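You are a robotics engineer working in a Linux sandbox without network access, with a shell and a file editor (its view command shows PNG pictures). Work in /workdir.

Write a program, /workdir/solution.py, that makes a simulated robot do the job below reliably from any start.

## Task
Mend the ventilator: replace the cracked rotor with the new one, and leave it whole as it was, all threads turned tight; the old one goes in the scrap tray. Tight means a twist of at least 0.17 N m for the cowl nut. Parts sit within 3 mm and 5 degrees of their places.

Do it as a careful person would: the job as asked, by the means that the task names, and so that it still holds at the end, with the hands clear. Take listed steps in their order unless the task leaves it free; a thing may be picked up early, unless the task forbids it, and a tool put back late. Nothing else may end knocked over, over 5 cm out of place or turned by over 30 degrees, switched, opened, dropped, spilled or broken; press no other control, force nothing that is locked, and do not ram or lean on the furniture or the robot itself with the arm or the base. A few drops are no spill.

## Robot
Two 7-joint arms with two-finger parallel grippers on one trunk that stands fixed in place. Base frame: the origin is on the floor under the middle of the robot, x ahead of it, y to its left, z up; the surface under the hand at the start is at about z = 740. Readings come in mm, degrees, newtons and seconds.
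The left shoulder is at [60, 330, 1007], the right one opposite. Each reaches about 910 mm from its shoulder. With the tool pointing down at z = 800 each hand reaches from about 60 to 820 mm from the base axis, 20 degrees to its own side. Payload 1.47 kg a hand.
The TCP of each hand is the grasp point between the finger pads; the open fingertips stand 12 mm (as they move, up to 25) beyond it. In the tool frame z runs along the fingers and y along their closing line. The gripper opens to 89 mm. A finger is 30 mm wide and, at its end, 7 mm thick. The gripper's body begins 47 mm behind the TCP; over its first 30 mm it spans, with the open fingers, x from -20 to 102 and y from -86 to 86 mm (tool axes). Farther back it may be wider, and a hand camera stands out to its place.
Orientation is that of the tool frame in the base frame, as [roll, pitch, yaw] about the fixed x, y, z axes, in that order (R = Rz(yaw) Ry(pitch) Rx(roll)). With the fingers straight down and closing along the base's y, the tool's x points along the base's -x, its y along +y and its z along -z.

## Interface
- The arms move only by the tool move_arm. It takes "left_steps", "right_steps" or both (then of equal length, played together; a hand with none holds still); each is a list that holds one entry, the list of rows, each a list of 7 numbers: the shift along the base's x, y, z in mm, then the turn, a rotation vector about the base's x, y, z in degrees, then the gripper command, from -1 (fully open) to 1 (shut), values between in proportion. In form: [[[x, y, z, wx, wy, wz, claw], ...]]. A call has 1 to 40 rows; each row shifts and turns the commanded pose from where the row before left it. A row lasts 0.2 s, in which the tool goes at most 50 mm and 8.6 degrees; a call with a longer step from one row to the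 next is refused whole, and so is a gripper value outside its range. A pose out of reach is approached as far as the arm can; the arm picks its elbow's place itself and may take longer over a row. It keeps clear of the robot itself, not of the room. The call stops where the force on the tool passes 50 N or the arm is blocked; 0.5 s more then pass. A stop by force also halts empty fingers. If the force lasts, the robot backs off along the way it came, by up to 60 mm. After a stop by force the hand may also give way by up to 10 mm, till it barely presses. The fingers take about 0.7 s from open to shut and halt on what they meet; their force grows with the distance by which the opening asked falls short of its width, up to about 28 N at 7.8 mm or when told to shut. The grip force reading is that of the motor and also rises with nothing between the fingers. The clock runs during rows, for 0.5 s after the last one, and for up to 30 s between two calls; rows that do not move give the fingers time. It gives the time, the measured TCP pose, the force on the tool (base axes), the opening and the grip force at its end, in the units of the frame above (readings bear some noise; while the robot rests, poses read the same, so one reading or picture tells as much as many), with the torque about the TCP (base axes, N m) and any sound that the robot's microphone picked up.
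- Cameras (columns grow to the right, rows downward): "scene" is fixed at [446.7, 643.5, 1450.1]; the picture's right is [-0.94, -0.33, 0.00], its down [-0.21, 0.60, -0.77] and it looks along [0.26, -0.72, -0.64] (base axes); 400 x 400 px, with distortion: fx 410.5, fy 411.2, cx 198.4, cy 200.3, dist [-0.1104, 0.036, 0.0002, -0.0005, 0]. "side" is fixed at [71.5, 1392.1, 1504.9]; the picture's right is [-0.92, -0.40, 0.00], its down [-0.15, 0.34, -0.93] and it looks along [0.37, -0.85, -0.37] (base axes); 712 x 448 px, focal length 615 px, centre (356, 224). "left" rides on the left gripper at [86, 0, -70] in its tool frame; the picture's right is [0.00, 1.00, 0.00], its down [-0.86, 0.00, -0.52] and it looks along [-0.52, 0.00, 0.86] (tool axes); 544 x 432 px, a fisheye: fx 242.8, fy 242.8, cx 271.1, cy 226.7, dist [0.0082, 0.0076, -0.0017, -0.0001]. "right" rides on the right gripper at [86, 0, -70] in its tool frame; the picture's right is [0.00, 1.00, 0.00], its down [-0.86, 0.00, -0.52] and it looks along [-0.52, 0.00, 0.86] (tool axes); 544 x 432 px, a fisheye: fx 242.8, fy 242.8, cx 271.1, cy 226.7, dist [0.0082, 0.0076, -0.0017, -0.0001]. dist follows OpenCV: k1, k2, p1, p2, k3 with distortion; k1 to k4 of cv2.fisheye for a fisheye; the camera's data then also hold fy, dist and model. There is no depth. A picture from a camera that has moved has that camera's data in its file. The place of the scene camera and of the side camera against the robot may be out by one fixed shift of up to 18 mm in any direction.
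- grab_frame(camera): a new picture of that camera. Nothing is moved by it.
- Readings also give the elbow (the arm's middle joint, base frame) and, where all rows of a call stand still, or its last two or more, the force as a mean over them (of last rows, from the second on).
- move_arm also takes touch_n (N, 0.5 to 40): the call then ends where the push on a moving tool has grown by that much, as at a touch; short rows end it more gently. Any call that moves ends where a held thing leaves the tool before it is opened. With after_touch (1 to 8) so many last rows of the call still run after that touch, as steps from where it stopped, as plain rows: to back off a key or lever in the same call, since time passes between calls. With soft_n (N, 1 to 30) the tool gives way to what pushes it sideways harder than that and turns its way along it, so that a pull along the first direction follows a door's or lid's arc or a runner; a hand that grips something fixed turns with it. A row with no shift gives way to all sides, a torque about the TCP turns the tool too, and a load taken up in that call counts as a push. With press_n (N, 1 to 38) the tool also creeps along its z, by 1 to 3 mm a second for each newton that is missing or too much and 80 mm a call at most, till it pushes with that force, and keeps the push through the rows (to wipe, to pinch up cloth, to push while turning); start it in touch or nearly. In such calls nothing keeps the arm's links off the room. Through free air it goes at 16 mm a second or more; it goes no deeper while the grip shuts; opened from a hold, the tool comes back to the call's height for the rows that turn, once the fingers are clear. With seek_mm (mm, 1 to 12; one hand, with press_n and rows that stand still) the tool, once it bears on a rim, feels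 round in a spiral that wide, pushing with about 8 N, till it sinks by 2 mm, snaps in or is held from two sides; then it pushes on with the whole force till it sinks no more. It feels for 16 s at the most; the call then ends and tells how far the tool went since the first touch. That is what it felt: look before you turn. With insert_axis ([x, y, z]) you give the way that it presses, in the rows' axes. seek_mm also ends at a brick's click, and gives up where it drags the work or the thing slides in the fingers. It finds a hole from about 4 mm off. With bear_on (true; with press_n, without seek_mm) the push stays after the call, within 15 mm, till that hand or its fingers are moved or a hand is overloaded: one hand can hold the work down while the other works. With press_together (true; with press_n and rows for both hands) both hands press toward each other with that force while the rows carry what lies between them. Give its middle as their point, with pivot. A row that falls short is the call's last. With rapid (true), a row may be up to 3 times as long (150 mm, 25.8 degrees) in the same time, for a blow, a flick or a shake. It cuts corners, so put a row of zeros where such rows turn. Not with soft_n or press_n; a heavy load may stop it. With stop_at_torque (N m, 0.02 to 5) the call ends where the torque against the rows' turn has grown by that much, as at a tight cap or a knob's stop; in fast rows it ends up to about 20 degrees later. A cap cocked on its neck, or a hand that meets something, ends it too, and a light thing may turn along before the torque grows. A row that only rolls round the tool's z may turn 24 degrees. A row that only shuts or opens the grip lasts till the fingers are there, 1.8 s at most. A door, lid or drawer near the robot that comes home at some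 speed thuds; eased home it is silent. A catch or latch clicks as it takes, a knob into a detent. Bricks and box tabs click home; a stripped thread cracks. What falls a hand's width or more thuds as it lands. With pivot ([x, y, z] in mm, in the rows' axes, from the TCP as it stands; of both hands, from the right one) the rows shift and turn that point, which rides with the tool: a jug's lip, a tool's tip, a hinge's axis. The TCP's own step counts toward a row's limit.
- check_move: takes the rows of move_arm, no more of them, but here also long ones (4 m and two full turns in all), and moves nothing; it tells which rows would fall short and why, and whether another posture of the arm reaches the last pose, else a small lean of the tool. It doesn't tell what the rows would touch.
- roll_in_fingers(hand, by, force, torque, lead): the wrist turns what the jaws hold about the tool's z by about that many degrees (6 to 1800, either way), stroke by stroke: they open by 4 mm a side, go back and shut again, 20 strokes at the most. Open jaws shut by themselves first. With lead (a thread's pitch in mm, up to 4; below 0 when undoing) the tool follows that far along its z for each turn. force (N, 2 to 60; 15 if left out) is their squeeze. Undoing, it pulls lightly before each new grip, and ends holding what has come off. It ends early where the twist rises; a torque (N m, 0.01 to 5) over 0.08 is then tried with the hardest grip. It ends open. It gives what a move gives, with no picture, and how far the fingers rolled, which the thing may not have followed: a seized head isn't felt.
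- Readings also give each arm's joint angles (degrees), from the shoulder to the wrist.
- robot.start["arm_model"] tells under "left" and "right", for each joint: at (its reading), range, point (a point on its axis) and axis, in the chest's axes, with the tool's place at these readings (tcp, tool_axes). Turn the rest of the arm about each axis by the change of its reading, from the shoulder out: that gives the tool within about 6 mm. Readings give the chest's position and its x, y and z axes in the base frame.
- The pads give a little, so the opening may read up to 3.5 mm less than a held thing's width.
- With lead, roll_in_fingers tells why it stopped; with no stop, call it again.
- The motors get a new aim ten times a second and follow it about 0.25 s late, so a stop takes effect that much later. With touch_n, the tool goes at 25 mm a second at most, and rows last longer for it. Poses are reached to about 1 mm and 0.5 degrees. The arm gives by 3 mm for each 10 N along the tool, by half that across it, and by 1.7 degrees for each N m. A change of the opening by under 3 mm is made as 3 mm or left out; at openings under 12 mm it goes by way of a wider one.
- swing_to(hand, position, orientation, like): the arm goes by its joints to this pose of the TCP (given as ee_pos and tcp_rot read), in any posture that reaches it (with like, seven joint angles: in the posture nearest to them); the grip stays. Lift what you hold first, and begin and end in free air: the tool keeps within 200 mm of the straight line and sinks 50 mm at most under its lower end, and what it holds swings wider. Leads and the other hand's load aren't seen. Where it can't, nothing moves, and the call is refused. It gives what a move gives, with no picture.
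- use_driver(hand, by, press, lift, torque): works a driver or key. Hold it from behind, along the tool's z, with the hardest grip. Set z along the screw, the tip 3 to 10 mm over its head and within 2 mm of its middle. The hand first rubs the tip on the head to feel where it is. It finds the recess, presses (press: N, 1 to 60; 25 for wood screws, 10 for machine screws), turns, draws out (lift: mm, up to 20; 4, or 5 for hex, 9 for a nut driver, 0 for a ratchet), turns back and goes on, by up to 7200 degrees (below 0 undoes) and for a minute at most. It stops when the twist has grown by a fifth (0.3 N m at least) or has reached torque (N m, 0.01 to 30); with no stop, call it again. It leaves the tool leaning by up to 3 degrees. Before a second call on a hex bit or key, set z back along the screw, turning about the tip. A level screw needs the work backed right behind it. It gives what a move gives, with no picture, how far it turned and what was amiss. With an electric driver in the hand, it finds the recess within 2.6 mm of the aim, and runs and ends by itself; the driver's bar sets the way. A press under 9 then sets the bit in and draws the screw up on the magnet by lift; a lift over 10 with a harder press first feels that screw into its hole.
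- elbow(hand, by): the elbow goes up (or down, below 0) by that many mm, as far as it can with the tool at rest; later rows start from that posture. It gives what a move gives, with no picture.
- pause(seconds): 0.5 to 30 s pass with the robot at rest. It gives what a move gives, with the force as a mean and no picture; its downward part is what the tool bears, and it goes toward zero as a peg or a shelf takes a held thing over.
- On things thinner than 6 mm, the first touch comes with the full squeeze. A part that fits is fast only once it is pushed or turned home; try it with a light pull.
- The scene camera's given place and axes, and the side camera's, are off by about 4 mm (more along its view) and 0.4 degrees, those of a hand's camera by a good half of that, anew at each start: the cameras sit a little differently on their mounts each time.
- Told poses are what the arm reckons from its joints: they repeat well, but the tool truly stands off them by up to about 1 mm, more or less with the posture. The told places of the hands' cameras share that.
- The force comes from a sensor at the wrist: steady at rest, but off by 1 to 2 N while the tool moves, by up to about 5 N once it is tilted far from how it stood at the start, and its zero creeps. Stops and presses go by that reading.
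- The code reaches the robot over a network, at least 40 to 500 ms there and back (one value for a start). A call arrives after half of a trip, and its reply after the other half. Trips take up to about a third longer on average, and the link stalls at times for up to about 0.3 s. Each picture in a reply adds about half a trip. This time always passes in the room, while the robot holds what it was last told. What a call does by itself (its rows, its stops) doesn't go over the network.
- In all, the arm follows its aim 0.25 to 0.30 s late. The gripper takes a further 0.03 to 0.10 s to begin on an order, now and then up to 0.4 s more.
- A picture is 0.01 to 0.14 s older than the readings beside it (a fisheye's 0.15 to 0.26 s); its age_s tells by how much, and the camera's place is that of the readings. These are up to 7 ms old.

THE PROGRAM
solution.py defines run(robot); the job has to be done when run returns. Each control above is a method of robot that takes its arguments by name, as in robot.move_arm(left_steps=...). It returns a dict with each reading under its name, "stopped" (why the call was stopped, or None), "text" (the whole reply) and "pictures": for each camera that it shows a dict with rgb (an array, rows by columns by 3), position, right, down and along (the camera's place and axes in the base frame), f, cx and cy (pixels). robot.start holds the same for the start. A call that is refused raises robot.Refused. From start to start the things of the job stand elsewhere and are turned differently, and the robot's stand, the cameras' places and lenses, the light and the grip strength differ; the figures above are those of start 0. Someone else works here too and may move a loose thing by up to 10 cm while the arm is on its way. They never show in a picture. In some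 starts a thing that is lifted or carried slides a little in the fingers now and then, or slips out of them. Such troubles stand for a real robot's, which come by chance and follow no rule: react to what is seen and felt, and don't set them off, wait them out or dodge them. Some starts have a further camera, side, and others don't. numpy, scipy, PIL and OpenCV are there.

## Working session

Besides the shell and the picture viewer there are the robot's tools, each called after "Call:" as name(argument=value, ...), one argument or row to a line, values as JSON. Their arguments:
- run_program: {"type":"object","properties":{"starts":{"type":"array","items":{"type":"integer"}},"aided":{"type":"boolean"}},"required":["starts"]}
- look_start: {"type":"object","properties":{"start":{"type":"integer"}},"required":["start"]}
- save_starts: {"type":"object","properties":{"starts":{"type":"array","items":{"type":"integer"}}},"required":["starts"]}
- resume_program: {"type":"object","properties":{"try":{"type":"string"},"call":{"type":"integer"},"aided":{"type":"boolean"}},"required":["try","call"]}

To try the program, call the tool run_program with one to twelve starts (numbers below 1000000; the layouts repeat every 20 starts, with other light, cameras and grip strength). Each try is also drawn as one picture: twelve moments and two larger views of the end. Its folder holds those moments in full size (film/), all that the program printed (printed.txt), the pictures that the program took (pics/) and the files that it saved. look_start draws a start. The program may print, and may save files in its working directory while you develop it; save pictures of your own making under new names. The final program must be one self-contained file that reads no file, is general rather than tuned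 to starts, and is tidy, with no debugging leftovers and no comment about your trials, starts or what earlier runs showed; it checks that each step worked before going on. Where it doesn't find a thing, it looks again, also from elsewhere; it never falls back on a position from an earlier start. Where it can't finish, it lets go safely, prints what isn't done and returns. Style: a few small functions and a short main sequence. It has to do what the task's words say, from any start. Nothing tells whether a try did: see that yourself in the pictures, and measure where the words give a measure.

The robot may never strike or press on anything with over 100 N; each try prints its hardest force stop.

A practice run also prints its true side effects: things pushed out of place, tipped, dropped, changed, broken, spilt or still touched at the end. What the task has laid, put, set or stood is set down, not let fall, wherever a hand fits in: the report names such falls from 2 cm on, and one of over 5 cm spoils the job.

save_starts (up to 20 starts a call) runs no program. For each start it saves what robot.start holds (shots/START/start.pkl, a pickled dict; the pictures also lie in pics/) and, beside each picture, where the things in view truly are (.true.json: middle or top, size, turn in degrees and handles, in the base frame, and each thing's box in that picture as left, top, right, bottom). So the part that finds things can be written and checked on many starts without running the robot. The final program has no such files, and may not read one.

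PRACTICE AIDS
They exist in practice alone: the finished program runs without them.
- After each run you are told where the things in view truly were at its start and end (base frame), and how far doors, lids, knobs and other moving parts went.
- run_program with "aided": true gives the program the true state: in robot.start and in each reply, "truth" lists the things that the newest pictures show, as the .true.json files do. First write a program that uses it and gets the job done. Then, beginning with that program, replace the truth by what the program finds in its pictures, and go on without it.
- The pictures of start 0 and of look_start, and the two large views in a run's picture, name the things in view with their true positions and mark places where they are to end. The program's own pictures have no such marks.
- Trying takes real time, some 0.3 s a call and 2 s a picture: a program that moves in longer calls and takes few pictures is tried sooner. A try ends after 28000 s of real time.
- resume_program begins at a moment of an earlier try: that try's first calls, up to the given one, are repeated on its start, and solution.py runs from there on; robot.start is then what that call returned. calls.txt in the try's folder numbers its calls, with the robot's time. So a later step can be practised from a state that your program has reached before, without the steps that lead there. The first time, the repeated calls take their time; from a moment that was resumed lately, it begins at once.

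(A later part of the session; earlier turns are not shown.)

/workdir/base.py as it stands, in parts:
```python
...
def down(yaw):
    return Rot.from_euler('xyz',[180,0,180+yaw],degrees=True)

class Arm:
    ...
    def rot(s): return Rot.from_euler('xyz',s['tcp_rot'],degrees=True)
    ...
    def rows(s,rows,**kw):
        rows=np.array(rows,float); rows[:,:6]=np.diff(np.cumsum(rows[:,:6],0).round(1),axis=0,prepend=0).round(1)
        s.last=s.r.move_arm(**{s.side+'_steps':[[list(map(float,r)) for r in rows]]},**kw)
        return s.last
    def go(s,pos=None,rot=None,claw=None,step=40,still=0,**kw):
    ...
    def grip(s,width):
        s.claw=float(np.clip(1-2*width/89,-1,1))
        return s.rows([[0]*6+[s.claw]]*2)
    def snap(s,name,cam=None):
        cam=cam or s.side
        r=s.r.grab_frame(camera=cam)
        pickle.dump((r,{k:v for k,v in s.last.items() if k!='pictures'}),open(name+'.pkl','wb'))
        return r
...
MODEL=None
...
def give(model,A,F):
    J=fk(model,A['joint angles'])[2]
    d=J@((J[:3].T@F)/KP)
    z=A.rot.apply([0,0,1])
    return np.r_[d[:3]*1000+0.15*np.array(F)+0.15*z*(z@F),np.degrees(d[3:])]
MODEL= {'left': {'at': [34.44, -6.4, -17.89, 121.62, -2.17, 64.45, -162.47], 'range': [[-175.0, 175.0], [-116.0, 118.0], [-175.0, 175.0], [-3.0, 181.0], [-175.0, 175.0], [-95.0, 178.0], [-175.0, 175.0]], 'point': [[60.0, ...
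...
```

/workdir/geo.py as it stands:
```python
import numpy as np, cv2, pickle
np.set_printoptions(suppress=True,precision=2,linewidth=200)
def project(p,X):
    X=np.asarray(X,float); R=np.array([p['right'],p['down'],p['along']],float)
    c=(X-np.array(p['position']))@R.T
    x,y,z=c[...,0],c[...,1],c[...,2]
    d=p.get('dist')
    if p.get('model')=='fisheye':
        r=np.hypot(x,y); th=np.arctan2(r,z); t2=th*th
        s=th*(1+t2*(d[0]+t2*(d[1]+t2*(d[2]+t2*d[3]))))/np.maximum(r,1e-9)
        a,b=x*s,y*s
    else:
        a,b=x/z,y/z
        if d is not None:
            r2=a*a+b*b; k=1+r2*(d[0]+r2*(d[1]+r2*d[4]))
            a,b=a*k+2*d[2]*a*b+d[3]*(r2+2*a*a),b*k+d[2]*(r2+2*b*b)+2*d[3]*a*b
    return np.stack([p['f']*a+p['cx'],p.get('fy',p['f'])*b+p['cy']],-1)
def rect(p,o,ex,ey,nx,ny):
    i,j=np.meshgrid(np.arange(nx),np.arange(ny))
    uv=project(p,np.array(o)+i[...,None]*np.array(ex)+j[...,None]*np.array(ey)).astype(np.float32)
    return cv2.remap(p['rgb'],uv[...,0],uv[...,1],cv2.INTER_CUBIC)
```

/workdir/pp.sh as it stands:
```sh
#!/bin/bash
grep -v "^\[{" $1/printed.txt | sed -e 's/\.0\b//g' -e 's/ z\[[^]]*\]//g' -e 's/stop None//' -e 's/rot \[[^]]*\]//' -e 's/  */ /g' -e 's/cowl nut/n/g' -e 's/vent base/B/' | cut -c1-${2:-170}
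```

Call:
resume_program(
  try="020_start0",
  call=401,
  aided=true,
)

```text
start 0: the program ran to its end; ended at 785 s after 24 calls; force stops 0; side effects: rv base is still touched; rv nut is still touched; picture: runs/021_start0/film.png
truly, at the start (base frame, mm): vent base middle [623.0, 43.0, 771.0], turned -109.0 degrees; fly screen middle [623.0, 43.0, 768.0], turned -109.0 degrees; vent cowl middle [623.0, 43.0, 795.0], turned -109.0 degrees; rotor middle [576.0, -215.0, 751.0], turned 24.0 degrees; cowl nut middle [644.0, 104.0, 803.0], turned -109.0 degrees; cowl nut middle [602.0, -18.0, 803.0], turned -109.0 degrees; scrap top [745.0, -210.0, 744.0], turned -90.0 degrees; scrap tray middle [745.0, -210.0, 757.0], turned -90.0 degrees; vent leaflet middle [894.0, 150.0, 873.0], turned -96.0 degrees
truly, at the end (base frame, mm): vent base middle [618.0, 43.0, 772.0], turned -111.0 degrees; fly screen middle [618.0, 43.0, 769.0], turned -111.0 degrees; vent cowl middle [619.0, 43.0, 795.0], turned -111.0 degrees; cowl nut middle [481.0, 201.0, 747.0], turned -167.0 degrees; cowl nut middle [641.0, 103.0, 804.0], turned 163.0 degrees; cracked rotor middle [499.0, -80.0, 751.0], turned 26.0 degrees; vent leaflet middle [894.0, 150.0, 873.0], turned -96.0 degrees; scrap tray middle [745.0, -210.0, 757.0], turned -90.0 degrees
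] y171  
-51.7 F [ 0.9 -0.1  0.1] T 0.2 w 23.2 RF 16.0 | cowl [619.0, 44.0] y-110;  nut [640.0, 104.0] y171  
-54.4 F [ 2.2  0.5 -0.1] T 0.27 w 23.2 RF 16.0 | cowl [619.0, 43.0] y-110;  nut [640.0, 104.0] y171  
-57.4 F [3.1 0.5 0. ] T 0.32 w 23.2 RF 15.8 | cowl [619.0, 43.0] y-110;  nut [640.0, 103.0] y170  
-60.3 F [2.7 0.1 0.1] T 0.36 w 23.2 RF 16.0 | cowl [619.0, 43.0] y-110;  nut [640.0, 103.0] y168  
-63.2 F [3.2 0.3 0.2] T 0.38 w 23.7 RF 16.0 | cowl [619.0, 43.0] y-110;  nut [640.0, 103.0] y166  
-66.5 F [2.8 0.6 0.1] T 0.34 w 23.7 RF 16.0 | cowl [619.0, 43.0] y-111;  nut [641.0, 103.0] y165  
-69.4 F [2.9 0.5 0. ] T 0.31 w 23.7 RF 15.8 | cowl [619.0, 43.0] y-111;  nut [641.0, 103.0] y165  
-72.7 F [3.  0.7 0. ] T 0.27 w 23.9 RF 15.4 | cowl [619.0, 42.0] y-111;  nut [641.0, 102.0] y164  
-75.7 F [ 3.3  2.2 -0.1] T 0.21 w 23.9 RF 16.4 | cowl [619.0, 42.0] y-111;  nut [641.0, 102.0] y164  
-78.8 F [3.4 2.2 0.1] T 0.18 w 23.9 RF 16.0 | cowl [619.0, 42.0] y-111;  nut [641.0, 102.0] y164  
-81.5 F [3.9 2.3 0.2] T 0.21 w 23.7 RF 16.0 | cowl [619.0, 42.0] y-111;  nut [641.0, 102.0] y164  
-84.4 F [5.  2.3 0.1] T 0.18 w 23.7 RF 16.2 | cowl [619.0, 42.0] y-111;  nut [641.0, 102.0] y164  
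-87.5 F [5.6 2.6 0. ] T 0.18 w 23.7 RF 16.2 | cowl [619.0, 42.0] y-111;  nut [641.0, 102.0] y164  
-90.4 F [4.7 3.4 0.2] T 0.25 w 23.2 RF 16.1 | cowl [619.0, 42.0] y-111;  nut [641.0, 102.0] y163  
-93.3 F [ 4.8  2.3 -0.1] T 0.34 w 23.2 RF 16.4 | cowl [619.0, 42.0] y-111;  nut [641.0, 101.0] y163  
-96.3 F [ 6.1  2.1 -0.1] T 0.43 w 23.7 RF 16.1 | cowl [619.0, 41.0] y-111;  nut [641.0, 101.0] y163  
173.4 F [ 0.6 -3.  -4. ] T 0.41 w 23.7 RF 15.0 | cowl [619.0, 43.0] y-111;  nut [641.0, 103.0] y163  
clock: 784.5
left_ee_pos: [638.1, 104.0, 822.5]
left_tcp_rot: [-179.6, 0.2, 173.4]
left_wrist_force: [0.6, -3.0, -4.0]
left_wrist_torque: [0.03, -0.04, 0.41]
left_gripper_width: 23.7
left_gripper_force: 28.3
left_joint angles: [154.1, -73.3, -98.8, 83.3, -72.1, 83.1, -131.5]
left_elbow: [337.0, 407.0, 1082.9]
right_ee_pos: [529.6, 26.2, 766.8]
right_tcp_rot: [134.6, -0.1, 99.8]
right_wrist_force: [-0.9, -0.3, 15.0]
right_wrist_torque: [0.03, 0.22, -0.03]
right_gripper_width: 0.0
right_gripper_force: 22.0
right_joint angles: [10.1, 35.8, 32.4, 118.8, -116.7, 36.5, 37.9]
right_elbow: [259.0, -266.1, 1219.0]
left joints allow a turn about the tool's z of: [40.0, -320.0]
chest position: [-0.0, -0.0, 1007.0]
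chest axes: [[1.0, 0.0, 0.0001], [0.0, 1.0, 0.0001], [-0.0001, -0.0001, 1.0]]
```

```bash
cd /workdir && ./pp.sh runs/021_start0 230 | head -14
```

```text
press t 754.8 pos [529.5 25.6 766.6] F [-2.2 -2.8 16.5] T [-0.01 0.18 -0.01] w 0 gf 22.2 
-33.6 F [2.5 0.5 0.2] T 0.29 w 23.9 RF 16.4 | cowl [619, 44] y-109; nut [639, 105] y172 
-36.9 F [ 1.1 0.7 -0.1] T 0.22 w 23.9 RF 16.2 | cowl [619, 44] y-109; nut [639, 105] y172 
-39.7 F [ 0.9 0.7 -0.3] T 0.22 w 23.9 RF 16.2 | cowl [619, 44] y-109; nut [639, 105] y172 
-42.7 F [1. 0.4 0. ] T 0.2 w 23.7 RF 16.2 | cowl [619, 44] y-109; nut [640, 105] y172 
-46 F [0.2 1.4 0.1] T 0 w 23.7 RF 15.9 | cowl [619, 44] y-110; nut [640, 105] y172 
-48.9 F [ 0.7 -0.1 0.1] T 0.13 w 23.7 RF 15.8 | cowl [619, 44] y-110; nut [640, 104] y171 
-51.7 F [ 0.9 -0.1 0.1] T 0.2 w 23.2 RF 16 | cowl [619, 44] y-110; nut [640, 104] y171 
-54.4 F [ 2.2 0.5 -0.1] T 0.27 w 23.2 RF 16 | cowl [619, 43] y-110; nut [640, 104] y171 
-57.4 F [3.1 0.5 0. ] T 0.32 w 23.2 RF 15.8 | cowl [619, 43] y-110; nut [640, 103] y170 
-60.3 F [2.7 0.1 0.1] T 0.36 w 23.2 RF 16 | cowl [619, 43] y-110; nut [640, 103] y168 
-63.2 F [3.2 0.3 0.2] T 0.38 w 23.7 RF 16 | cowl [619, 43] y-110; nut [640, 103] y166 
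-66.5 F [2.8 0.6 0.1] T 0.34 w 23.7 RF 16 | cowl [619, 43] y-111; nut [641, 103] y165 
-69.4 F [2.9 0.5 0. ] T 0.31 w 23.7 RF 15.8 | cowl [619, 43] y-111; nut [641, 103] y165 
```

```bash
cd /workdir && cat base.py > solution.py && cat >> solution.py <<'EOF'
def run(robot):
    L=Arm(robot,'left'); R=Arm(robot,'right')
    def sh(tag=''):
        r=R.last
        print(tag,R.pos,'F',R['wrist_force'],'|','; '.join(f"{t['name'][-5:]} {t.get('centre')} y{t['yaw']:.0f} t{t.get('tilt')} {t['foot_top_z']}" for t in r['truth'] if t['name'] in ('rotor','vent base')), (r['stopped'] or '')[:150], [l for l in r['text'].split('\n') if 'heard' in l] or '')
    d=give(MODEL['right'],R,np.array([0,0,-1.]))
    for k in range(8):
        R.rows([[*d,1]]*3+[[0,0,0,0,0,0,1]]*2); sh('push')
    for k in range(6):
        R.rows([[*-d,1]]*7+[[0,0,0,0,0,0,1]]*2); sh('back')
        if R['wrist_force'][2]<3: break
    R.grip(36); p=R.pos; R.go(p+[0,0,25]); R.grip(0); R.go(p,step=1,touch_n=2); sh('touch')
    for k in range(14):
        R.rows([[*d,1]]*4+[[0,0,0,0,0,0,1]]*2); sh('push')
        if R['wrist_force'][2]>42: break
    print(list(R.last.keys()))
EOF
```

```text
(no output)
```

Call:
resume_program(
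  try="016_start0",
  call=246,
  aided=true,
)

```text
start 0: the program ran to its end; ended at 543 s after 32 calls; force stops 0; side effects: rv rotor is still touched; picture: runs/022_start0/film.png
truly, at the start (base frame, mm): vent base middle [623.0, 43.0, 771.0], turned -109.0 degrees; fly screen middle [623.0, 43.0, 768.0], turned -109.0 degrees; vent cowl middle [623.0, 43.0, 795.0], turned -109.0 degrees; rotor middle [576.0, -215.0, 751.0], turned 24.0 degrees; cowl nut middle [644.0, 104.0, 803.0], turned -109.0 degrees; cowl nut middle [602.0, -18.0, 803.0], turned -109.0 degrees; scrap top [745.0, -210.0, 744.0], turned -90.0 degrees; scrap tray middle [745.0, -210.0, 757.0], turned -90.0 degrees; vent leaflet middle [894.0, 150.0, 873.0], turned -96.0 degrees
truly, at the end (base frame, mm): vent base middle [624.0, 41.0, 771.0], turned -101.0 degrees; fly screen middle [623.0, 42.0, 768.0], turned -101.0 degrees; vent cowl middle [621.0, 329.0, 759.0], turned -101.0 degrees; rotor middle [625.0, 40.0, 777.0], turned 115.0 degrees; cowl nut middle [481.0, 201.0, 747.0], turned -167.0 degrees; cowl nut middle [540.0, 201.0, 747.0], turned -164.0 degrees; cracked rotor middle [499.0, -80.0, 751.0], turned 26.0 degrees; scrap top [745.0, -210.0, 744.0], turned -90.0 degrees; vent leaflet middle [894.0, 150.0, 873.0], turned -96.0 degrees; scrap tray middle [745.0, -210.0, 757.0], turned -90.0 degrees
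7.4] |  base [624.0, 41.0, 771.0] y-101 t0 [740.0, 803.0]; rotor [625.0, 40.0, 777.0] y115 t0 [765.0, 789.0]  
push [625.5  41.  812.9] F [ 0.5 -0.3 10.6] |  base [624.0, 41.0, 771.0] y-101 t0 [740.0, 803.0]; rotor [625.0, 40.0, 777.0] y115 t0 [765.0, 789.0]  
push [625.5  40.9 812.9] F [ 0.4  0.5 13.8] |  base [624.0, 41.0, 771.0] y-101 t0 [740.0, 803.0]; rotor [625.0, 40.0, 777.0] y115 t0 [765.0, 789.0]  
push [625.4  41.  812.9] F [ 2.4  1.2 16. ] |  base [624.0, 41.0, 771.0] y-101 t0 [740.0, 803.0]; rotor [625.0, 40.0, 777.0] y115 t0 [765.0, 788.0]  
push [625.3  40.9 812.8] F [ 2.3  0.7 19.4] |  base [624.0, 41.0, 771.0] y-101 t0 [740.0, 803.0]; rotor [625.0, 40.0, 777.0] y115 t0 [765.0, 788.0]  
push [625.4  41.  812.8] F [ 1.9  1.4 22.6] |  base [624.0, 41.0, 771.0] y-101 t0 [740.0, 803.0]; rotor [625.0, 40.0, 777.0] y115 t0 [765.0, 789.0]  
push [625.4  41.  812.8] F [ 1.8  1.2 25.9] |  base [624.0, 41.0, 771.0] y-101 t0 [740.0, 803.0]; rotor [625.0, 40.0, 777.0] y115 t0 [765.0, 788.0]  
push [625.5  41.  812.8] F [ 0.9  0.1 30.9] |  base [624.0, 41.0, 771.0] y-101 t0 [740.0, 803.0]; rotor [625.0, 40.0, 777.0] y115 t0 [765.0, 789.0]  
push [625.4  41.  812.8] F [ 0.6 -0.4 34.1] |  base [624.0, 41.0, 771.0] y-101 t0 [740.0, 803.0]; rotor [625.0, 40.0, 777.0] y115 t0 [765.0, 789.0]  
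push [625.5  40.9 812.8] F [ 0.3  0.2 37.4] |  base [624.0, 41.0, 771.0] y-101 t0 [740.0, 803.0]; rotor [625.0, 40.0, 777.0] y115 t0 [765.0, 789.0]  
push [625.8  41.2 813. ] F [-0.4  0.5  2.3] |  base [624.0, 41.0, 771.0] y-101 t0 [740.0, 803.0]; rotor [625.0, 40.0, 777.0] y115 t0 [765.0, 789.0] stopped in row 6 (right hand): the arm was blocked; the commanded pose is now the measured one 
push [625.9  41.4 812.9] F [0.1 1.4 5.5] |  base [624.0, 41.0, 771.0] y-101 t0 [740.0, 803.0]; rotor [625.0, 40.0, 777.0] y115 t0 [765.0, 789.0]  
push [625.8  41.3 812.9] F [-0.1  0.7  8.6] |  base [624.0, 41.0, 771.0] y-101 t0 [740.0, 803.0]; rotor [625.0, 40.0, 777.0] y115 t0 [765.0, 789.0]  
['stopped', 'text', 'clock', 'left_ee_pos', 'left_tcp_rot', 'left_wrist_force', 'left_mean force', 'left_wrist_torque', 'left_gripper_width', 'left_gripper_force', 'left_joint angles', 'left_elbow', 'right_ee_pos', 'right_tcp_rot', 'right_wrist_force', 'right_mean force', 'right_wrist_torque', 'right_gripper_width', 'right_gripper_force', 'right_joint angles', 'right_elbow', "right joints allow a turn about the tool's z of", 'chest position', 'chest axes', 'stops so far', 'truth', 'pictures']
```

```bash
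cd /workdir && ./pp.sh runs/022_start0 230 | head -16
```

```text
push [625.2 40.4 803.7] F [ 1.1 0.2 19.7] | base [624, 40, 771] y-101 t0 [740, 803]; rotor [625, 39, 777] y115 t0 [765, 789] ['heard: snap']
push [625.2 40.4 803.7] F [-0.4 -0.6 22.7] | base [624, 40, 771] y-101 t0 [740, 803]; rotor [625, 39, 777] y115 t0 [765, 789] 
push [625.1 40.4 803.7] F [-0.4 -1.1 26. ] | base [624, 40, 771] y-101 t0 [740, 803]; rotor [625, 39, 777] y115 t0 [765, 788] 
push [625.2 40.5 803.6] F [-0.1 -1.1 28.1] | base [624, 40, 771] y-101 t0 [740, 803]; rotor [625, 39, 777] y115 t0 [765, 788] 
push [625.2 40.4 803.6] F [ 0.8 0.4 30. ] | base [624, 40, 771] y-101 t0 [740, 803]; rotor [625, 39, 777] y115 t0 [765, 788] 
push [625.2 40.4 803.6] F [-1. -0.8 33. ] | base [624, 40, 771] y-101 t0 [740, 803]; rotor [625, 39, 777] y115 t0 [765, 788] 
push [625.1 40.4 803.4] F [-1.3 -1.4 36.2] | base [624, 40, 771] y-101 t0 [740, 803]; rotor [625, 39, 777] y115 t0 [765, 788] 
push [625.3 40.4 802.2] F [ 0.1 -0.6 36.5] | base [624, 40, 771] y-101 t0 [740, 803]; rotor [625, 39, 777] y115 t0 [765, 788] 
back [625.2 40.4 802.2] F [ 0.9 0.1 30.1] | base [624, 40, 771] y-101 t0 [740, 803]; rotor [625, 39, 777] y115 t0 [765, 788] 
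back [625.2 40.3 802.2] F [ 0.3 -0.3 24.8] | base [624, 40, 771] y-101 t0 [740, 803]; rotor [625, 39, 777] y115 t0 [765, 789] 
back [625.4 40.4 802.2] F [ 0.2 0.1 17.8] | base [624, 40, 771] y-101 t0 [740, 803]; rotor [625, 39, 777] y115 t0 [765, 789] 
back [625.2 40.3 802.1] F [ 2.5 0.9 11.9] | base [624, 40, 771] y-101 t0 [740, 803]; rotor [625, 39, 777] y115 t0 [765, 788] 
back [625.3 40.3 802.1] F [2.6 1.6 5.2] | base [624, 40, 771] y-101 t0 [740, 803]; rotor [625, 39, 777] y115 t0 [765, 789] 
back [624.9 41.1 802.2] F [ 1. 0.7 -2.1] | base [624, 41, 771] y-101 t0 [740, 803]; rotor [625, 40, 777] y115 t0 [765, 789] 
touch [625.5 41. 813. ] F [0.8 0.6 0.6] | base [624, 41, 771] y-101 t0 [740, 803]; rotor [625, 40, 777] y115 t0 [765, 789] stopped in row 18 (right hand): the force on the tool changed by as much as was asked; the commanded pose n
push [625.5 41. 813. ] F [1. 0.5 4.1] | base [624, 41, 771] y-101 t0 [740, 803]; rotor [625, 40, 777] y115 t0 [765, 789] 
```

```bash
cd /workdir && cat base.py > solution.py && cat >> solution.py <<'EOF'
def run(robot):
    L=Arm(robot,'left'); R=Arm(robot,'right')
    for A,s in ((L,1),(R,-1)):
        A.go([500,330*s,1020])
        try: A.last=robot.swing_to(hand=A.side,position=[500,330*s,1020],orientation=[180,0,180+30*s],like=[0,0,0,115,0,68,-150])
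        except robot.Refused as e: print('refused',A.side,e)
        A.go([480,240*s,1060],down(15*s),claw=1,still=2)
    T={}
    for A in (L,R):
        r=A.snap('s'+A.side[0]); T.update({t['name']:t for t in r['truth']})
    print(L['joint angles'].round(),R['joint angles'].round())
    def top(A,s,p,z,name):
        h=np.degrees(np.arctan2(p[1]-330*s,p[0]-60)); rot=down(h+s*90)
        A.go(np.array([p[0],p[1],z+250])-rot.apply([86,0,-70]),rot,still=2); A.snap(name)
    top(L,1,T['vent cowl']['centre'],796,'v')
    L.go([450,400,1020])
    top(R,-1,T['rotor']['centre'],755,'r')
EOF
```

```text
(no output)
```

Call:
run_program(
  starts=[100,101,102,103,104,105,106,107,108,109],
  aided=true,
)

```text
start 100: the program ran to its end; ended at 21 s after 13 calls; force stops 0; side effects: none; picture: runs/023_start100/film.png
truly, at the start (base frame, mm): vent base middle [623.0, 43.0, 771.0], turned -109.0 degrees; fly screen middle [623.0, 43.0, 768.0], turned -109.0 degrees; vent cowl middle [623.0, 43.0, 795.0], turned -109.0 degrees; rotor middle [576.0, -215.0, 751.0], turned 24.0 degrees; cowl nut middle [644.0, 104.0, 803.0], turned -109.0 degrees; cowl nut middle [602.0, -18.0, 803.0], turned -109.0 degrees; scrap top [745.0, -210.0, 744.0], turned -90.0 degrees; scrap tray middle [745.0, -210.0, 757.0], turned -90.0 degrees
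truly, at the end (base frame, mm): vent base middle [623.0, 43.0, 771.0], turned -109.0 degrees; fly screen middle [623.0, 43.0, 768.0], turned -109.0 degrees; vent cowl middle [623.0, 43.0, 795.0], turned -109.0 degrees; rotor middle [576.0, -215.0, 751.0], turned 24.0 degrees; cowl nut middle [644.0, 104.0, 803.0], turned -109.0 degrees; cowl nut middle [602.0, -18.0, 803.0], turned -109.0 degrees; scrap top [745.0, -210.0, 744.0], turned -90.0 degrees; scrap tray middle [745.0, -210.0, 757.0], turned -90.0 degrees
[   8.  -10.    4.  112.    0.   78. -153.] [   9.  -10.    3.  112.    0.   78. -153.]

start 101: the program ran to its end; ended at 19 s after 13 calls; force stops 0; side effects: none; picture: runs/023_start101/film.png
truly, at the start (base frame, mm): vent base middle [538.0, 156.0, 771.0], turned -62.0 degrees; fly screen middle [538.0, 156.0, 768.0], turned -62.0 degrees; vent cowl middle [538.0, 156.0, 795.0], turned -62.0 degrees; rotor middle [548.0, -162.0, 751.0], turned -36.0 degrees; cowl nut middle [508.0, 212.0, 803.0], turned -62.0 degrees; cowl nut middle [569.0, 100.0, 803.0], turned -62.0 degrees; scrap top [695.0, -210.0, 744.0], turned -90.0 degrees; scrap tray middle [695.0, -210.0, 757.0], turned -90.0 degrees
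truly, at the end (base frame, mm): vent base middle [538.0, 156.0, 771.0], turned -62.0 degrees; fly screen middle [538.0, 156.0, 768.0], turned -62.0 degrees; vent cowl middle [538.0, 156.0, 795.0], turned -62.0 degrees; rotor middle [548.0, -162.0, 751.0], turned -36.0 degrees; cowl nut middle [508.0, 212.0, 803.0], turned -62.0 degrees; cowl nut middle [569.0, 100.0, 803.0], turned -62.0 degrees; scrap top [695.0, -210.0, 744.0], turned -90.0 degrees; scrap tray middle [695.0, -210.0, 757.0], turned -90.0 degrees
[   8.  -10.    4.  112.    1.   77. -153.] [   9.  -10.    3.  112.    1.   78. -154.]

start 102: the program ran to its end; ended at 23 s after 13 calls; force stops 0; side effects: none; picture: runs/023_start102/film.png
truly, at the start (base frame, mm): vent base middle [542.0, 186.0, 771.0], turned -138.0 degrees; fly screen middle [542.0, 186.0, 768.0], turned -138.0 degrees; vent cowl middle [542.0, 186.0, 795.0], turned -138.0 degrees; rotor middle [566.0, -20.0, 751.0], turned -91.0 degrees; cowl nut middle [590.0, 229.0, 803.0], turned -138.0 degrees; cowl nut middle [495.0, 144.0, 803.0], turned -138.0 degrees; scrap top [645.0, -210.0, 744.0], turned -90.0 degrees; scrap tray middle [645.0, -210.0, 757.0], turned -90.0 degrees
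truly, at the end (base frame, mm): vent base middle [542.0, 186.0, 771.0], turned -138.0 degrees; fly screen middle [542.0, 186.0, 768.0], turned -138.0 degrees; vent cowl middle [542.0, 186.0, 795.0], turned -138.0 degrees; rotor middle [566.0, -20.0, 751.0], turned -91.0 degrees; cowl nut middle [590.0, 229.0, 803.0], turned -138.0 degrees; cowl nut middle [495.0, 144.0, 803.0], turned -138.0 degrees; scrap top [645.0, -210.0, 744.0], turned -90.0 degrees; scrap tray middle [645.0, -210.0, 757.0], turned -90.0 degrees; vent leaflet middle [915.0, 210.0, 873.0], turned -94.0 degrees
[   7.  -10.    4.  112.    0.   78. -154.] [   8.  -10.    4.  112.    1.   78. -154.]

start 103: the program ran to its end; ended at 25 s after 13 calls; force stops 0; side effects: none; picture: runs/023_start103/film.png
truly, at the start (base frame, mm): vent base middle [460.0, 295.0, 771.0], turned -84.0 degrees; fly screen middle [460.0, 295.0, 768.0], turned -84.0 degrees; vent cowl middle [460.0, 295.0, 795.0], turned -84.0 degrees; rotor middle [431.0, 62.0, 751.0], turned -22.0 degrees; cowl nut middle [454.0, 358.0, 803.0], turned -84.0 degrees; cowl nut middle [467.0, 231.0, 803.0], turned -84.0 degrees; scrap top [607.0, 13.0, 744.0], turned 32.0 degrees; scrap tray middle [607.0, 13.0, 757.0], turned 32.0 degrees
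truly, at the end (base frame, mm): vent base middle [460.0, 295.0, 771.0], turned -84.0 degrees; fly screen middle [460.0, 295.0, 768.0], turned -84.0 degrees; vent cowl middle [460.0, 295.0, 795.0], turned -84.0 degrees; rotor middle [431.0, 62.0, 751.0], turned -22.0 degrees; cowl nut middle [454.0, 358.0, 803.0], turned -84.0 degrees; cowl nut middle [467.0, 231.0, 803.0], turned -84.0 degrees; scrap top [607.0, 13.0, 744.0], turned 32.0 degrees; scrap tray middle [607.0, 13.0, 757.0], turned 32.0 degrees; vent leaflet middle [846.0, 158.0, 873.0], turned -84.0 degrees
[   8.  -10.    4.  113.    1.   77. -154.] [   8.  -10.    4.  112.    1.   78. -154.]

start 104: the program ran to its end; ended at 26 s after 13 calls; force stops 0; side effects: none; picture: runs/023_start104/film.png
truly, at the start (base frame, mm): vent base middle [539.0, 174.0, 771.0], turned -115.0 degrees; fly screen middle [539.0, 174.0, 768.0], turned -115.0 degrees; vent cowl middle [539.0, 174.0, 795.0], turned -115.0 degrees; rotor middle [394.0, -21.0, 751.0], turned -78.0 degrees; cowl nut middle [565.0, 233.0, 803.0], turned -115.0 degrees; cowl nut middle [512.0, 116.0, 803.0], turned -115.0 degrees; scrap top [595.0, -160.0, 744.0], turned -90.0 degrees; scrap tray middle [595.0, -160.0, 757.0], turned -90.0 degrees
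truly, at the end (base frame, mm): vent base middle [539.0, 174.0, 771.0], turned -115.0 degrees; fly screen middle [539.0, 174.0, 768.0], turned -115.0 degrees; vent cowl middle [539.0, 174.0, 795.0], turned -115.0 degrees; rotor middle [394.0, -21.0, 751.0], turned -78.0 degrees; cowl nut middle [565.0, 233.0, 803.0], turned -115.0 degrees; cowl nut middle [512.0, 116.0, 803.0], turned -115.0 degrees; scrap top [595.0, -160.0, 744.0], turned -90.0 degrees; scrap tray middle [595.0, -160.0, 757.0], turned -90.0 degrees
[   6.  -10.    6.  112.    1.   78. -154.] [   9.  -10.    3.  112.    0.   77. -153.]

start 105: the program ran to its end; ended at 26 s after 13 calls; force stops 0; side effects: none; picture: runs/023_start105/film.png
truly, at the start (base frame, mm): vent base middle [622.0, 249.0, 771.0], turned -86.0 degrees; fly screen middle [622.0, 249.0, 768.0], turned -86.0 degrees; vent cowl middle [622.0, 249.0, 795.0], turned -86.0 degrees; rotor middle [402.0, 104.0, 751.0], turned 132.0 degrees; cowl nut middle [617.0, 313.0, 803.0], turned -86.0 degrees; cowl nut middle [626.0, 186.0, 803.0], turned -86.0 degrees; scrap top [595.0, -160.0, 744.0], turned -90.0 degrees; scrap tray middle [595.0, -160.0, 757.0], turned -90.0 degrees
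truly, at the end (base frame, mm): vent base middle [622.0, 249.0, 771.0], turned -86.0 degrees; fly screen middle [622.0, 249.0, 768.0], turned -86.0 degrees; vent cowl middle [622.0, 249.0, 795.0], turned -86.0 degrees; rotor middle [402.0, 104.0, 751.0], turned 132.0 degrees; cowl nut middle [617.0, 313.0, 803.0], turned -86.0 degrees; cowl nut middle [626.0, 186.0, 803.0], turned -86.0 degrees; scrap top [595.0, -160.0, 744.0], turned -90.0 degrees; scrap tray middle [595.0, -160.0, 757.0], turned -90.0 degrees; vent leaflet middle [845.0, 254.0, 873.0], turned -94.0 degrees
[   7.  -10.    5.  112.    1.   77. -153.] [   8.  -10.    4.  112.    1.   78. -153.]

start 106: the program ran to its end; ended at 19 s after 13 calls; force stops 0; side effects: none; picture: runs/023_start106/film.png
truly, at the start (base frame, mm): vent base middle [573.0, 138.0, 771.0], turned -101.0 degrees; fly screen middle [573.0, 138.0, 768.0], turned -101.0 degrees; vent cowl middle [573.0, 138.0, 795.0], turned -101.0 degrees; rotor middle [678.0, -29.0, 751.0], turned 80.0 degrees; cowl nut middle [585.0, 201.0, 803.0], turned -101.0 degrees; cowl nut middle [561.0, 75.0, 803.0], turned -101.0 degrees; scrap top [510.0, -162.0, 744.0], turned -167.0 degrees; scrap tray middle [510.0, -162.0, 757.0], turned -167.0 degrees
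truly, at the end (base frame, mm): vent base middle [573.0, 138.0, 771.0], turned -101.0 degrees; fly screen middle [573.0, 138.0, 768.0], turned -101.0 degrees; vent cowl middle [573.0, 138.0, 795.0], turned -101.0 degrees; rotor middle [678.0, -29.0, 751.0], turned 80.0 degrees; cowl nut middle [585.0, 201.0, 803.0], turned -101.0 degrees; cowl nut middle [561.0, 75.0, 803.0], turned -101.0 degrees; scrap top [510.0, -162.0, 744.0], turned -167.0 degrees; vent leaflet middle [898.0, -54.0, 873.0], turned -86.0 degrees; scrap tray middle [510.0, -162.0, 757.0], turned -167.0 degrees
[   8.  -10.    3.  112.    1.   78. -153.] [   9.  -10.    3.  113.    1.   77. -154.]

start 107: the program ran to its end; ended at 24 s after 13 calls; force stops 0; side effects: none; picture: runs/023_start107/film.png
truly, at the start (base frame, mm): vent base middle [523.0, 172.0, 771.0], turned -89.0 degrees; fly screen middle [523.0, 172.0, 768.0], turned -89.0 degrees; vent cowl middle [523.0, 172.0, 795.0], turned -89.0 degrees; rotor middle [315.0, -182.0, 751.0], turned 148.0 degrees; cowl nut middle [522.0, 236.0, 803.0], turned -89.0 degrees; cowl nut middle [524.0, 108.0, 803.0], turned -89.0 degrees; scrap top [493.0, -87.0, 744.0], turned 118.0 degrees; scrap tray middle [493.0, -87.0, 757.0], turned 118.0 degrees; vent leaflet middle [779.0, 231.0, 873.0], turned -105.0 degrees
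truly, at the end (base frame, mm): vent base middle [523.0, 172.0, 771.0], turned -89.0 degrees; fly screen middle [523.0, 172.0, 768.0], turned -89.0 degrees; vent cowl middle [523.0, 172.0, 795.0], turned -89.0 degrees; rotor middle [315.0, -182.0, 751.0], turned 148.0 degrees; cowl nut middle [522.0, 236.0, 803.0], turned -89.0 degrees; cowl nut middle [524.0, 108.0, 803.0], turned -89.0 degrees; scrap top [493.0, -87.0, 744.0], turned 118.0 degrees; scrap tray middle [493.0, -87.0, 757.0], turned 118.0 degrees; vent leaflet middle [779.0, 231.0, 873.0], turned -105.0 degrees
[   7.  -10.    4.  112.    1.   78. -153.] [   8.  -10.    4.  112.    1.   77. -153.]

start 108: the program ran to its end; ended at 19 s after 13 calls; force stops 0; side effects: none; picture: runs/023_start108/film.png
truly, at the start (base frame, mm): vent base middle [523.0, 249.0, 771.0], turned -136.0 degrees; fly screen middle [523.0, 249.0, 768.0], turned -136.0 degrees; vent cowl middle [523.0, 249.0, 795.0], turned -136.0 degrees; rotor middle [469.0, -9.0, 751.0], turned 15.0 degrees; cowl nut middle [569.0, 294.0, 803.0], turned -136.0 degrees; cowl nut middle [477.0, 205.0, 803.0], turned -136.0 degrees; scrap top [595.0, -160.0, 744.0], turned -90.0 degrees; scrap tray middle [595.0, -160.0, 757.0], turned -90.0 degrees
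truly, at the end (base frame, mm): vent base middle [523.0, 249.0, 771.0], turned -136.0 degrees; fly screen middle [523.0, 249.0, 768.0], turned -136.0 degrees; vent cowl middle [523.0, 249.0, 795.0], turned -136.0 degrees; rotor middle [469.0, -9.0, 751.0], turned 15.0 degrees; cowl nut middle [569.0, 294.0, 803.0], turned -136.0 degrees; cowl nut middle [477.0, 205.0, 803.0], turned -136.0 degrees; scrap top [595.0, -160.0, 744.0], turned -90.0 degrees; scrap tray middle [595.0, -160.0, 757.0], turned -90.0 degrees; vent leaflet middle [803.0, 293.0, 873.0], turned -90.0 degrees
[   8.  -10.    4.  112.    1.   77. -154.] [   8.  -10.    4.  112.    0.   78. -154.]

start 109: the program ran to its end; ended at 25 s after 13 calls; force stops 0; side effects: none; picture: runs/023_start109/film.png
truly, at the start (base frame, mm): vent base middle [637.0, 221.0, 771.0], turned -108.0 degrees; fly screen middle [637.0, 221.0, 768.0], turned -108.0 degrees; vent cowl middle [637.0, 221.0, 795.0], turned -108.0 degrees; rotor middle [475.0, 7.0, 751.0], turned -118.0 degrees; cowl nut middle [657.0, 282.0, 803.0], turned -108.0 degrees; cowl nut middle [618.0, 160.0, 803.0], turned -108.0 degrees; scrap top [695.0, -110.0, 744.0], turned -90.0 degrees; scrap tray middle [695.0, -110.0, 757.0], turned -90.0 degrees
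truly, at the end (base frame, mm): vent base middle [637.0, 221.0, 771.0], turned -108.0 degrees; fly screen middle [637.0, 221.0, 768.0], turned -108.0 degrees; vent cowl middle [637.0, 221.0, 795.0], turned -108.0 degrees; rotor middle [475.0, 7.0, 751.0], turned -118.0 degrees; cowl nut middle [657.0, 282.0, 803.0], turned -108.0 degrees; cowl nut middle [618.0, 160.0, 803.0], turned -108.0 degrees; scrap top [695.0, -110.0, 744.0], turned -90.0 degrees; scrap tray middle [695.0, -110.0, 757.0], turned -90.0 degrees
[   5.  -10.    6.  112.    1.   77. -154.] [   8.  -10.    4.  112.    0.   78. -153.]
```

Call:
run_program(
  starts=[110,111,112,113,114,115,116,117,118,119],
  aided=true,
)

```text
start 110: the program ran to its end; ended at 19 s after 13 calls; force stops 0; side effects: none; picture: runs/024_start110/film.png
truly, at the start (base frame, mm): vent base middle [637.0, 180.0, 771.0], turned -11.0 degrees; fly screen middle [637.0, 180.0, 768.0], turned -11.0 degrees; vent cowl middle [637.0, 180.0, 795.0], turned -11.0 degrees; rotor middle [670.0, -20.0, 751.0], turned 118.0 degrees; cowl nut middle [574.0, 192.0, 803.0], turned -11.0 degrees; cowl nut middle [700.0, 168.0, 803.0], turned -11.0 degrees; scrap top [745.0, -210.0, 744.0], turned -90.0 degrees; scrap tray middle [745.0, -210.0, 757.0], turned -90.0 degrees
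truly, at the end (base frame, mm): vent base middle [637.0, 180.0, 771.0], turned -11.0 degrees; fly screen middle [637.0, 180.0, 768.0], turned -11.0 degrees; vent cowl middle [637.0, 180.0, 795.0], turned -11.0 degrees; rotor middle [670.0, -20.0, 751.0], turned 118.0 degrees; cowl nut middle [574.0, 192.0, 803.0], turned -11.0 degrees; cowl nut middle [700.0, 168.0, 803.0], turned -11.0 degrees; scrap top [745.0, -210.0, 744.0], turned -90.0 degrees; scrap tray middle [745.0, -210.0, 757.0], turned -90.0 degrees; vent leaflet middle [983.0, 136.0, 873.0], turned -97.0 degrees
[   9.  -10.    3.  112.    0.   78. -153.] [   8.  -10.    3.  112.    1.   78. -154.]

start 111: the program ran to its end; ended at 30 s after 13 calls; force stops 0; side effects: none; picture: runs/024_start111/film.png
truly, at the start (base frame, mm): vent base middle [442.0, 226.0, 771.0], turned -103.0 degrees; fly screen middle [442.0, 226.0, 768.0], turned -103.0 degrees; vent cowl middle [442.0, 226.0, 795.0], turned -103.0 degrees; rotor middle [614.0, 121.0, 751.0], turned -78.0 degrees; cowl nut middle [456.0, 289.0, 803.0], turned -103.0 degrees; cowl nut middle [428.0, 164.0, 803.0], turned -103.0 degrees; scrap top [595.0, -60.0, 744.0], turned -90.0 degrees; scrap tray middle [595.0, -60.0, 757.0], turned -90.0 degrees
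truly, at the end (base frame, mm): vent base middle [442.0, 226.0, 771.0], turned -103.0 degrees; fly screen middle [442.0, 226.0, 768.0], turned -103.0 degrees; vent cowl middle [442.0, 226.0, 795.0], turned -103.0 degrees; rotor middle [614.0, 121.0, 751.0], turned -78.0 degrees; cowl nut middle [456.0, 289.0, 803.0], turned -103.0 degrees; cowl nut middle [428.0, 164.0, 803.0], turned -103.0 degrees; scrap top [595.0, -60.0, 744.0], turned -90.0 degrees; scrap tray middle [595.0, -60.0, 757.0], turned -90.0 degrees; vent leaflet middle [872.0, 179.0, 873.0], turned -87.0 degrees
[   3.  -10.    8.  112.    2.   78. -154.] [   8.  -10.    4.  112.    1.   78. -153.]

start 112: the program ran to its end; ended at 25 s after 13 calls; force stops 0; side effects: none; picture: runs/024_start112/film.png
truly, at the start (base frame, mm): vent base middle [707.0, 34.0, 771.0], turned -78.0 degrees; fly screen middle [707.0, 34.0, 768.0], turned -78.0 degrees; vent cowl middle [707.0, 34.0, 795.0], turned -78.0 degrees; rotor middle [559.0, -185.0, 751.0], turned 135.0 degrees; cowl nut middle [693.0, 97.0, 803.0], turned -78.0 degrees; cowl nut middle [720.0, -28.0, 803.0], turned -78.0 degrees; scrap top [712.0, -179.0, 744.0], turned -94.0 degrees
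truly, at the end (base frame, mm): vent base middle [707.0, 34.0, 771.0], turned -78.0 degrees; fly screen middle [707.0, 34.0, 768.0], turned -78.0 degrees; vent cowl middle [707.0, 34.0, 795.0], turned -78.0 degrees; rotor middle [559.0, -185.0, 751.0], turned 135.0 degrees; cowl nut middle [693.0, 97.0, 803.0], turned -78.0 degrees; cowl nut middle [720.0, -28.0, 803.0], turned -78.0 degrees; scrap top [712.0, -179.0, 744.0], turned -94.0 degrees; scrap tray middle [712.0, -179.0, 757.0], turned -94.0 degrees
[   8.  -10.    3.  112.    1.   78. -153.] [   8.  -10.    4.  112.    1.   78. -153.]

start 113: the program ran to its end; ended at 18 s after 13 calls; force stops 0; side effects: none; picture: runs/024_start113/film.png
truly, at the start (base frame, mm): vent base middle [552.0, 177.0, 771.0], turned -128.0 degrees; fly screen middle [552.0, 177.0, 768.0], turned -128.0 degrees; vent cowl middle [552.0, 177.0, 795.0], turned -128.0 degrees; rotor middle [430.0, -100.0, 751.0], turned -104.0 degrees; cowl nut middle [591.0, 228.0, 803.0], turned -128.0 degrees; cowl nut middle [512.0, 127.0, 803.0], turned -128.0 degrees; scrap top [595.0, -110.0, 744.0], turned -90.0 degrees; scrap tray middle [595.0, -110.0, 757.0], turned -90.0 degrees
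truly, at the end (base frame, mm): vent base middle [552.0, 177.0, 771.0], turned -128.0 degrees; fly screen middle [552.0, 177.0, 768.0], turned -128.0 degrees; vent cowl middle [552.0, 177.0, 795.0], turned -128.0 degrees; rotor middle [430.0, -100.0, 751.0], turned -104.0 degrees; cowl nut middle [591.0, 228.0, 803.0], turned -128.0 degrees; cowl nut middle [512.0, 127.0, 803.0], turned -128.0 degrees; scrap top [595.0, -110.0, 744.0], turned -90.0 degrees; scrap tray middle [595.0, -110.0, 757.0], turned -90.0 degrees
[   9.  -10.    3.  112.    1.   78. -153.] [   8.  -10.    4.  112.    1.   78. -154.]

start 114: the program ran to its end; ended at 21 s after 13 calls; force stops 0; side effects: none; picture: runs/024_start114/film.png
truly, at the start (base frame, mm): vent base middle [578.0, 146.0, 771.0], turned -30.0 degrees; fly screen middle [578.0, 146.0, 768.0], turned -30.0 degrees; vent cowl middle [578.0, 146.0, 795.0], turned -30.0 degrees; rotor middle [437.0, -138.0, 751.0], turned -127.0 degrees; cowl nut middle [523.0, 178.0, 803.0], turned -30.0 degrees; cowl nut middle [633.0, 113.0, 803.0], turned -30.0 degrees; scrap top [595.0, -260.0, 744.0], turned -90.0 degrees; scrap tray middle [595.0, -260.0, 757.0], turned -90.0 degrees
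truly, at the end (base frame, mm): vent base middle [578.0, 146.0, 771.0], turned -30.0 degrees; fly screen middle [578.0, 146.0, 768.0], turned -30.0 degrees; vent cowl middle [578.0, 146.0, 795.0], turned -30.0 degrees; rotor middle [437.0, -138.0, 751.0], turned -127.0 degrees; cowl nut middle [523.0, 178.0, 803.0], turned -30.0 degrees; cowl nut middle [633.0, 113.0, 803.0], turned -30.0 degrees; scrap top [595.0, -260.0, 744.0], turned -90.0 degrees; scrap tray middle [595.0, -260.0, 757.0], turned -90.0 degrees
[   9.  -10.    3.  112.    0.   77. -153.] [   8.  -10.    4.  112.    1.   78. -153.]

start 115: the program ran to its end; ended at 22 s after 13 calls; force stops 0; side effects: none; picture: runs/024_start115/film.png
truly, at the start (base frame, mm): vent base middle [558.0, 234.0, 771.0], turned -97.0 degrees; fly screen middle [558.0, 234.0, 768.0], turned -97.0 degrees; vent cowl middle [558.0, 234.0, 795.0], turned -97.0 degrees; rotor middle [739.0, 77.0, 751.0], turned 110.0 degrees; cowl nut middle [566.0, 298.0, 803.0], turned -97.0 degrees; cowl nut middle [550.0, 171.0, 803.0], turned -97.0 degrees; scrap top [658.0, -116.0, 744.0], turned 36.0 degrees; scrap tray middle [658.0, -116.0, 757.0], turned 36.0 degrees
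truly, at the end (base frame, mm): vent base middle [558.0, 234.0, 771.0], turned -97.0 degrees; fly screen middle [558.0, 234.0, 768.0], turned -97.0 degrees; vent cowl middle [558.0, 234.0, 795.0], turned -97.0 degrees; rotor middle [739.0, 77.0, 751.0], turned 110.0 degrees; cowl nut middle [566.0, 298.0, 803.0], turned -97.0 degrees; cowl nut middle [550.0, 171.0, 803.0], turned -97.0 degrees; scrap top [658.0, -116.0, 744.0], turned 36.0 degrees; scrap tray middle [658.0, -116.0, 757.0], turned 36.0 degrees; vent leaflet middle [989.0, 242.0, 873.0], turned -78.0 degrees
[   9.  -10.    3.  112.    1.   78. -154.] [   8.  -10.    3.  112.    1.   77. -154.]

start 116: the program ran to its end; ended at 21 s after 13 calls; force stops 0; side effects: none; picture: runs/024_start116/film.png
truly, at the start (base frame, mm): vent base middle [526.0, 158.0, 771.0], turned -60.0 degrees; fly screen middle [526.0, 158.0, 768.0], turned -60.0 degrees; vent cowl middle [526.0, 158.0, 795.0], turned -60.0 degrees; rotor middle [414.0, -102.0, 751.0], turned -147.0 degrees; cowl nut middle [494.0, 214.0, 803.0], turned -60.0 degrees; cowl nut middle [559.0, 103.0, 803.0], turned -60.0 degrees; scrap top [565.0, -95.0, 744.0], turned -93.0 degrees; scrap tray middle [565.0, -95.0, 757.0], turned -93.0 degrees
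truly, at the end (base frame, mm): vent base middle [526.0, 158.0, 771.0], turned -60.0 degrees; fly screen middle [526.0, 158.0, 768.0], turned -60.0 degrees; vent cowl middle [526.0, 158.0, 795.0], turned -60.0 degrees; rotor middle [414.0, -102.0, 751.0], turned -147.0 degrees; cowl nut middle [494.0, 214.0, 803.0], turned -60.0 degrees; cowl nut middle [559.0, 103.0, 803.0], turned -60.0 degrees; scrap top [565.0, -95.0, 744.0], turned -93.0 degrees; scrap tray middle [565.0, -95.0, 757.0], turned -93.0 degrees
[   8.  -10.    4.  112.    1.   78. -154.] [   8.  -10.    4.  112.    0.   78. -153.]

start 117: the program ran to its end; ended at 19 s after 13 calls; force stops 0; side effects: none; picture: runs/024_start117/film.png
truly, at the start (base frame, mm): vent base middle [581.0, 165.0, 771.0], turned -71.0 degrees; fly screen middle [581.0, 165.0, 768.0], turned -71.0 degrees; vent cowl middle [581.0, 165.0, 795.0], turned -71.0 degrees; rotor middle [544.0, -44.0, 751.0], turned -38.0 degrees; cowl nut middle [560.0, 226.0, 803.0], turned -71.0 degrees; cowl nut middle [602.0, 105.0, 803.0], turned -71.0 degrees; scrap top [546.0, -208.0, 744.0], turned -156.0 degrees; scrap tray middle [546.0, -208.0, 757.0], turned -156.0 degrees; vent leaflet middle [815.0, -38.0, 873.0], turned -92.0 degrees
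truly, at the end (base frame, mm): vent base middle [581.0, 165.0, 771.0], turned -71.0 degrees; fly screen middle [581.0, 165.0, 768.0], turned -71.0 degrees; vent cowl middle [581.0, 165.0, 795.0], turned -71.0 degrees; rotor middle [544.0, -44.0, 751.0], turned -38.0 degrees; cowl nut middle [560.0, 226.0, 803.0], turned -71.0 degrees; cowl nut middle [602.0, 105.0, 803.0], turned -71.0 degrees; scrap top [546.0, -208.0, 744.0], turned -156.0 degrees; scrap tray middle [546.0, -208.0, 757.0], turned -156.0 degrees; vent leaflet middle [815.0, -38.0, 873.0], turned -92.0 degrees
[   9.  -10.    3.  112.    0.   78. -153.] [   8.  -10.    4.  112.    1.   78. -153.]

start 118: the program ran to its end; ended at 24 s after 13 calls; force stops 0; side effects: none; picture: runs/024_start118/film.png
truly, at the start (base frame, mm): vent base middle [578.0, 43.0, 771.0], turned -85.0 degrees; fly screen middle [578.0, 43.0, 768.0], turned -85.0 degrees; vent cowl middle [578.0, 43.0, 795.0], turned -85.0 degrees; rotor middle [468.0, -165.0, 751.0], turned -85.0 degrees; cowl nut middle [572.0, 106.0, 803.0], turned -85.0 degrees; cowl nut middle [584.0, -21.0, 803.0], turned -85.0 degrees; scrap top [595.0, -260.0, 744.0], turned -90.0 degrees; scrap tray middle [595.0, -260.0, 757.0], turned -90.0 degrees; vent leaflet middle [830.0, 196.0, 873.0], turned -87.0 degrees
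truly, at the end (base frame, mm): vent base middle [578.0, 43.0, 771.0], turned -85.0 degrees; fly screen middle [578.0, 43.0, 768.0], turned -85.0 degrees; vent cowl middle [578.0, 43.0, 795.0], turned -85.0 degrees; rotor middle [468.0, -165.0, 751.0], turned -85.0 degrees; cowl nut middle [572.0, 106.0, 803.0], turned -85.0 degrees; cowl nut middle [584.0, -21.0, 803.0], turned -85.0 degrees; scrap top [595.0, -260.0, 744.0], turned -90.0 degrees; scrap tray middle [595.0, -260.0, 757.0], turned -90.0 degrees
[   7.  -10.    4.  112.    1.   78. -153.] [   7.  -10.    4.  112.    1.   78. -154.]

start 119: the program ran to its end; ended at 18 s after 13 calls; force stops 0; side effects: none; picture: runs/024_start119/film.png
truly, at the start (base frame, mm): vent base middle [689.0, 155.0, 771.0], turned -125.0 degrees; fly screen middle [689.0, 155.0, 768.0], turned -125.0 degrees; vent cowl middle [689.0, 155.0, 795.0], turned -125.0 degrees; rotor middle [522.0, -59.0, 751.0], turned -105.0 degrees; cowl nut middle [726.0, 207.0, 803.0], turned -125.0 degrees; cowl nut middle [652.0, 103.0, 803.0], turned -125.0 degrees; scrap top [695.0, -260.0, 744.0], turned -90.0 degrees
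truly, at the end (base frame, mm): vent base middle [689.0, 155.0, 771.0], turned -125.0 degrees; fly screen middle [689.0, 155.0, 768.0], turned -125.0 degrees; vent cowl middle [689.0, 155.0, 795.0], turned -125.0 degrees; rotor middle [522.0, -59.0, 751.0], turned -105.0 degrees; cowl nut middle [726.0, 207.0, 803.0], turned -125.0 degrees; cowl nut middle [652.0, 103.0, 803.0], turned -125.0 degrees; scrap top [695.0, -260.0, 744.0], turned -90.0 degrees; scrap tray middle [695.0, -260.0, 757.0], turned -90.0 degrees
[   8.  -10.    4.  112.    0.   77. -153.] [   8.  -10.    4.  112.    1.   77. -154.]
```

```bash
cd /workdir && nproc && cat > t.py <<'EOF'
from geo import *
import glob
def load(s,n):
    r,l=pickle.load(open(glob.glob(f'runs/02[34]_start{s}/{n}.pkl')[0],'rb')); return list(r['pictures'].values())[0],r['truth'],l
if __name__=='__main__':
  T=[]
  for s in range(100,120):
    a,b=[rect(load(s,n)[0],[1000,700,740],[0,-3,0],[-3,0,0],400,270) for n in ('sl','sr')]
    im=a.copy(); im[:,233:]=b[:,233:]
    cv2.putText(im,str(s),(3,15),0,.5,(0,255,0)); T.append(im)
  cv2.imwrite('my/m.png',np.vstack([np.hstack(T[i:i+4]) for i in range(0,20,4)])[...,::-1])
EOF
python3 t.py
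```

```text
2
```

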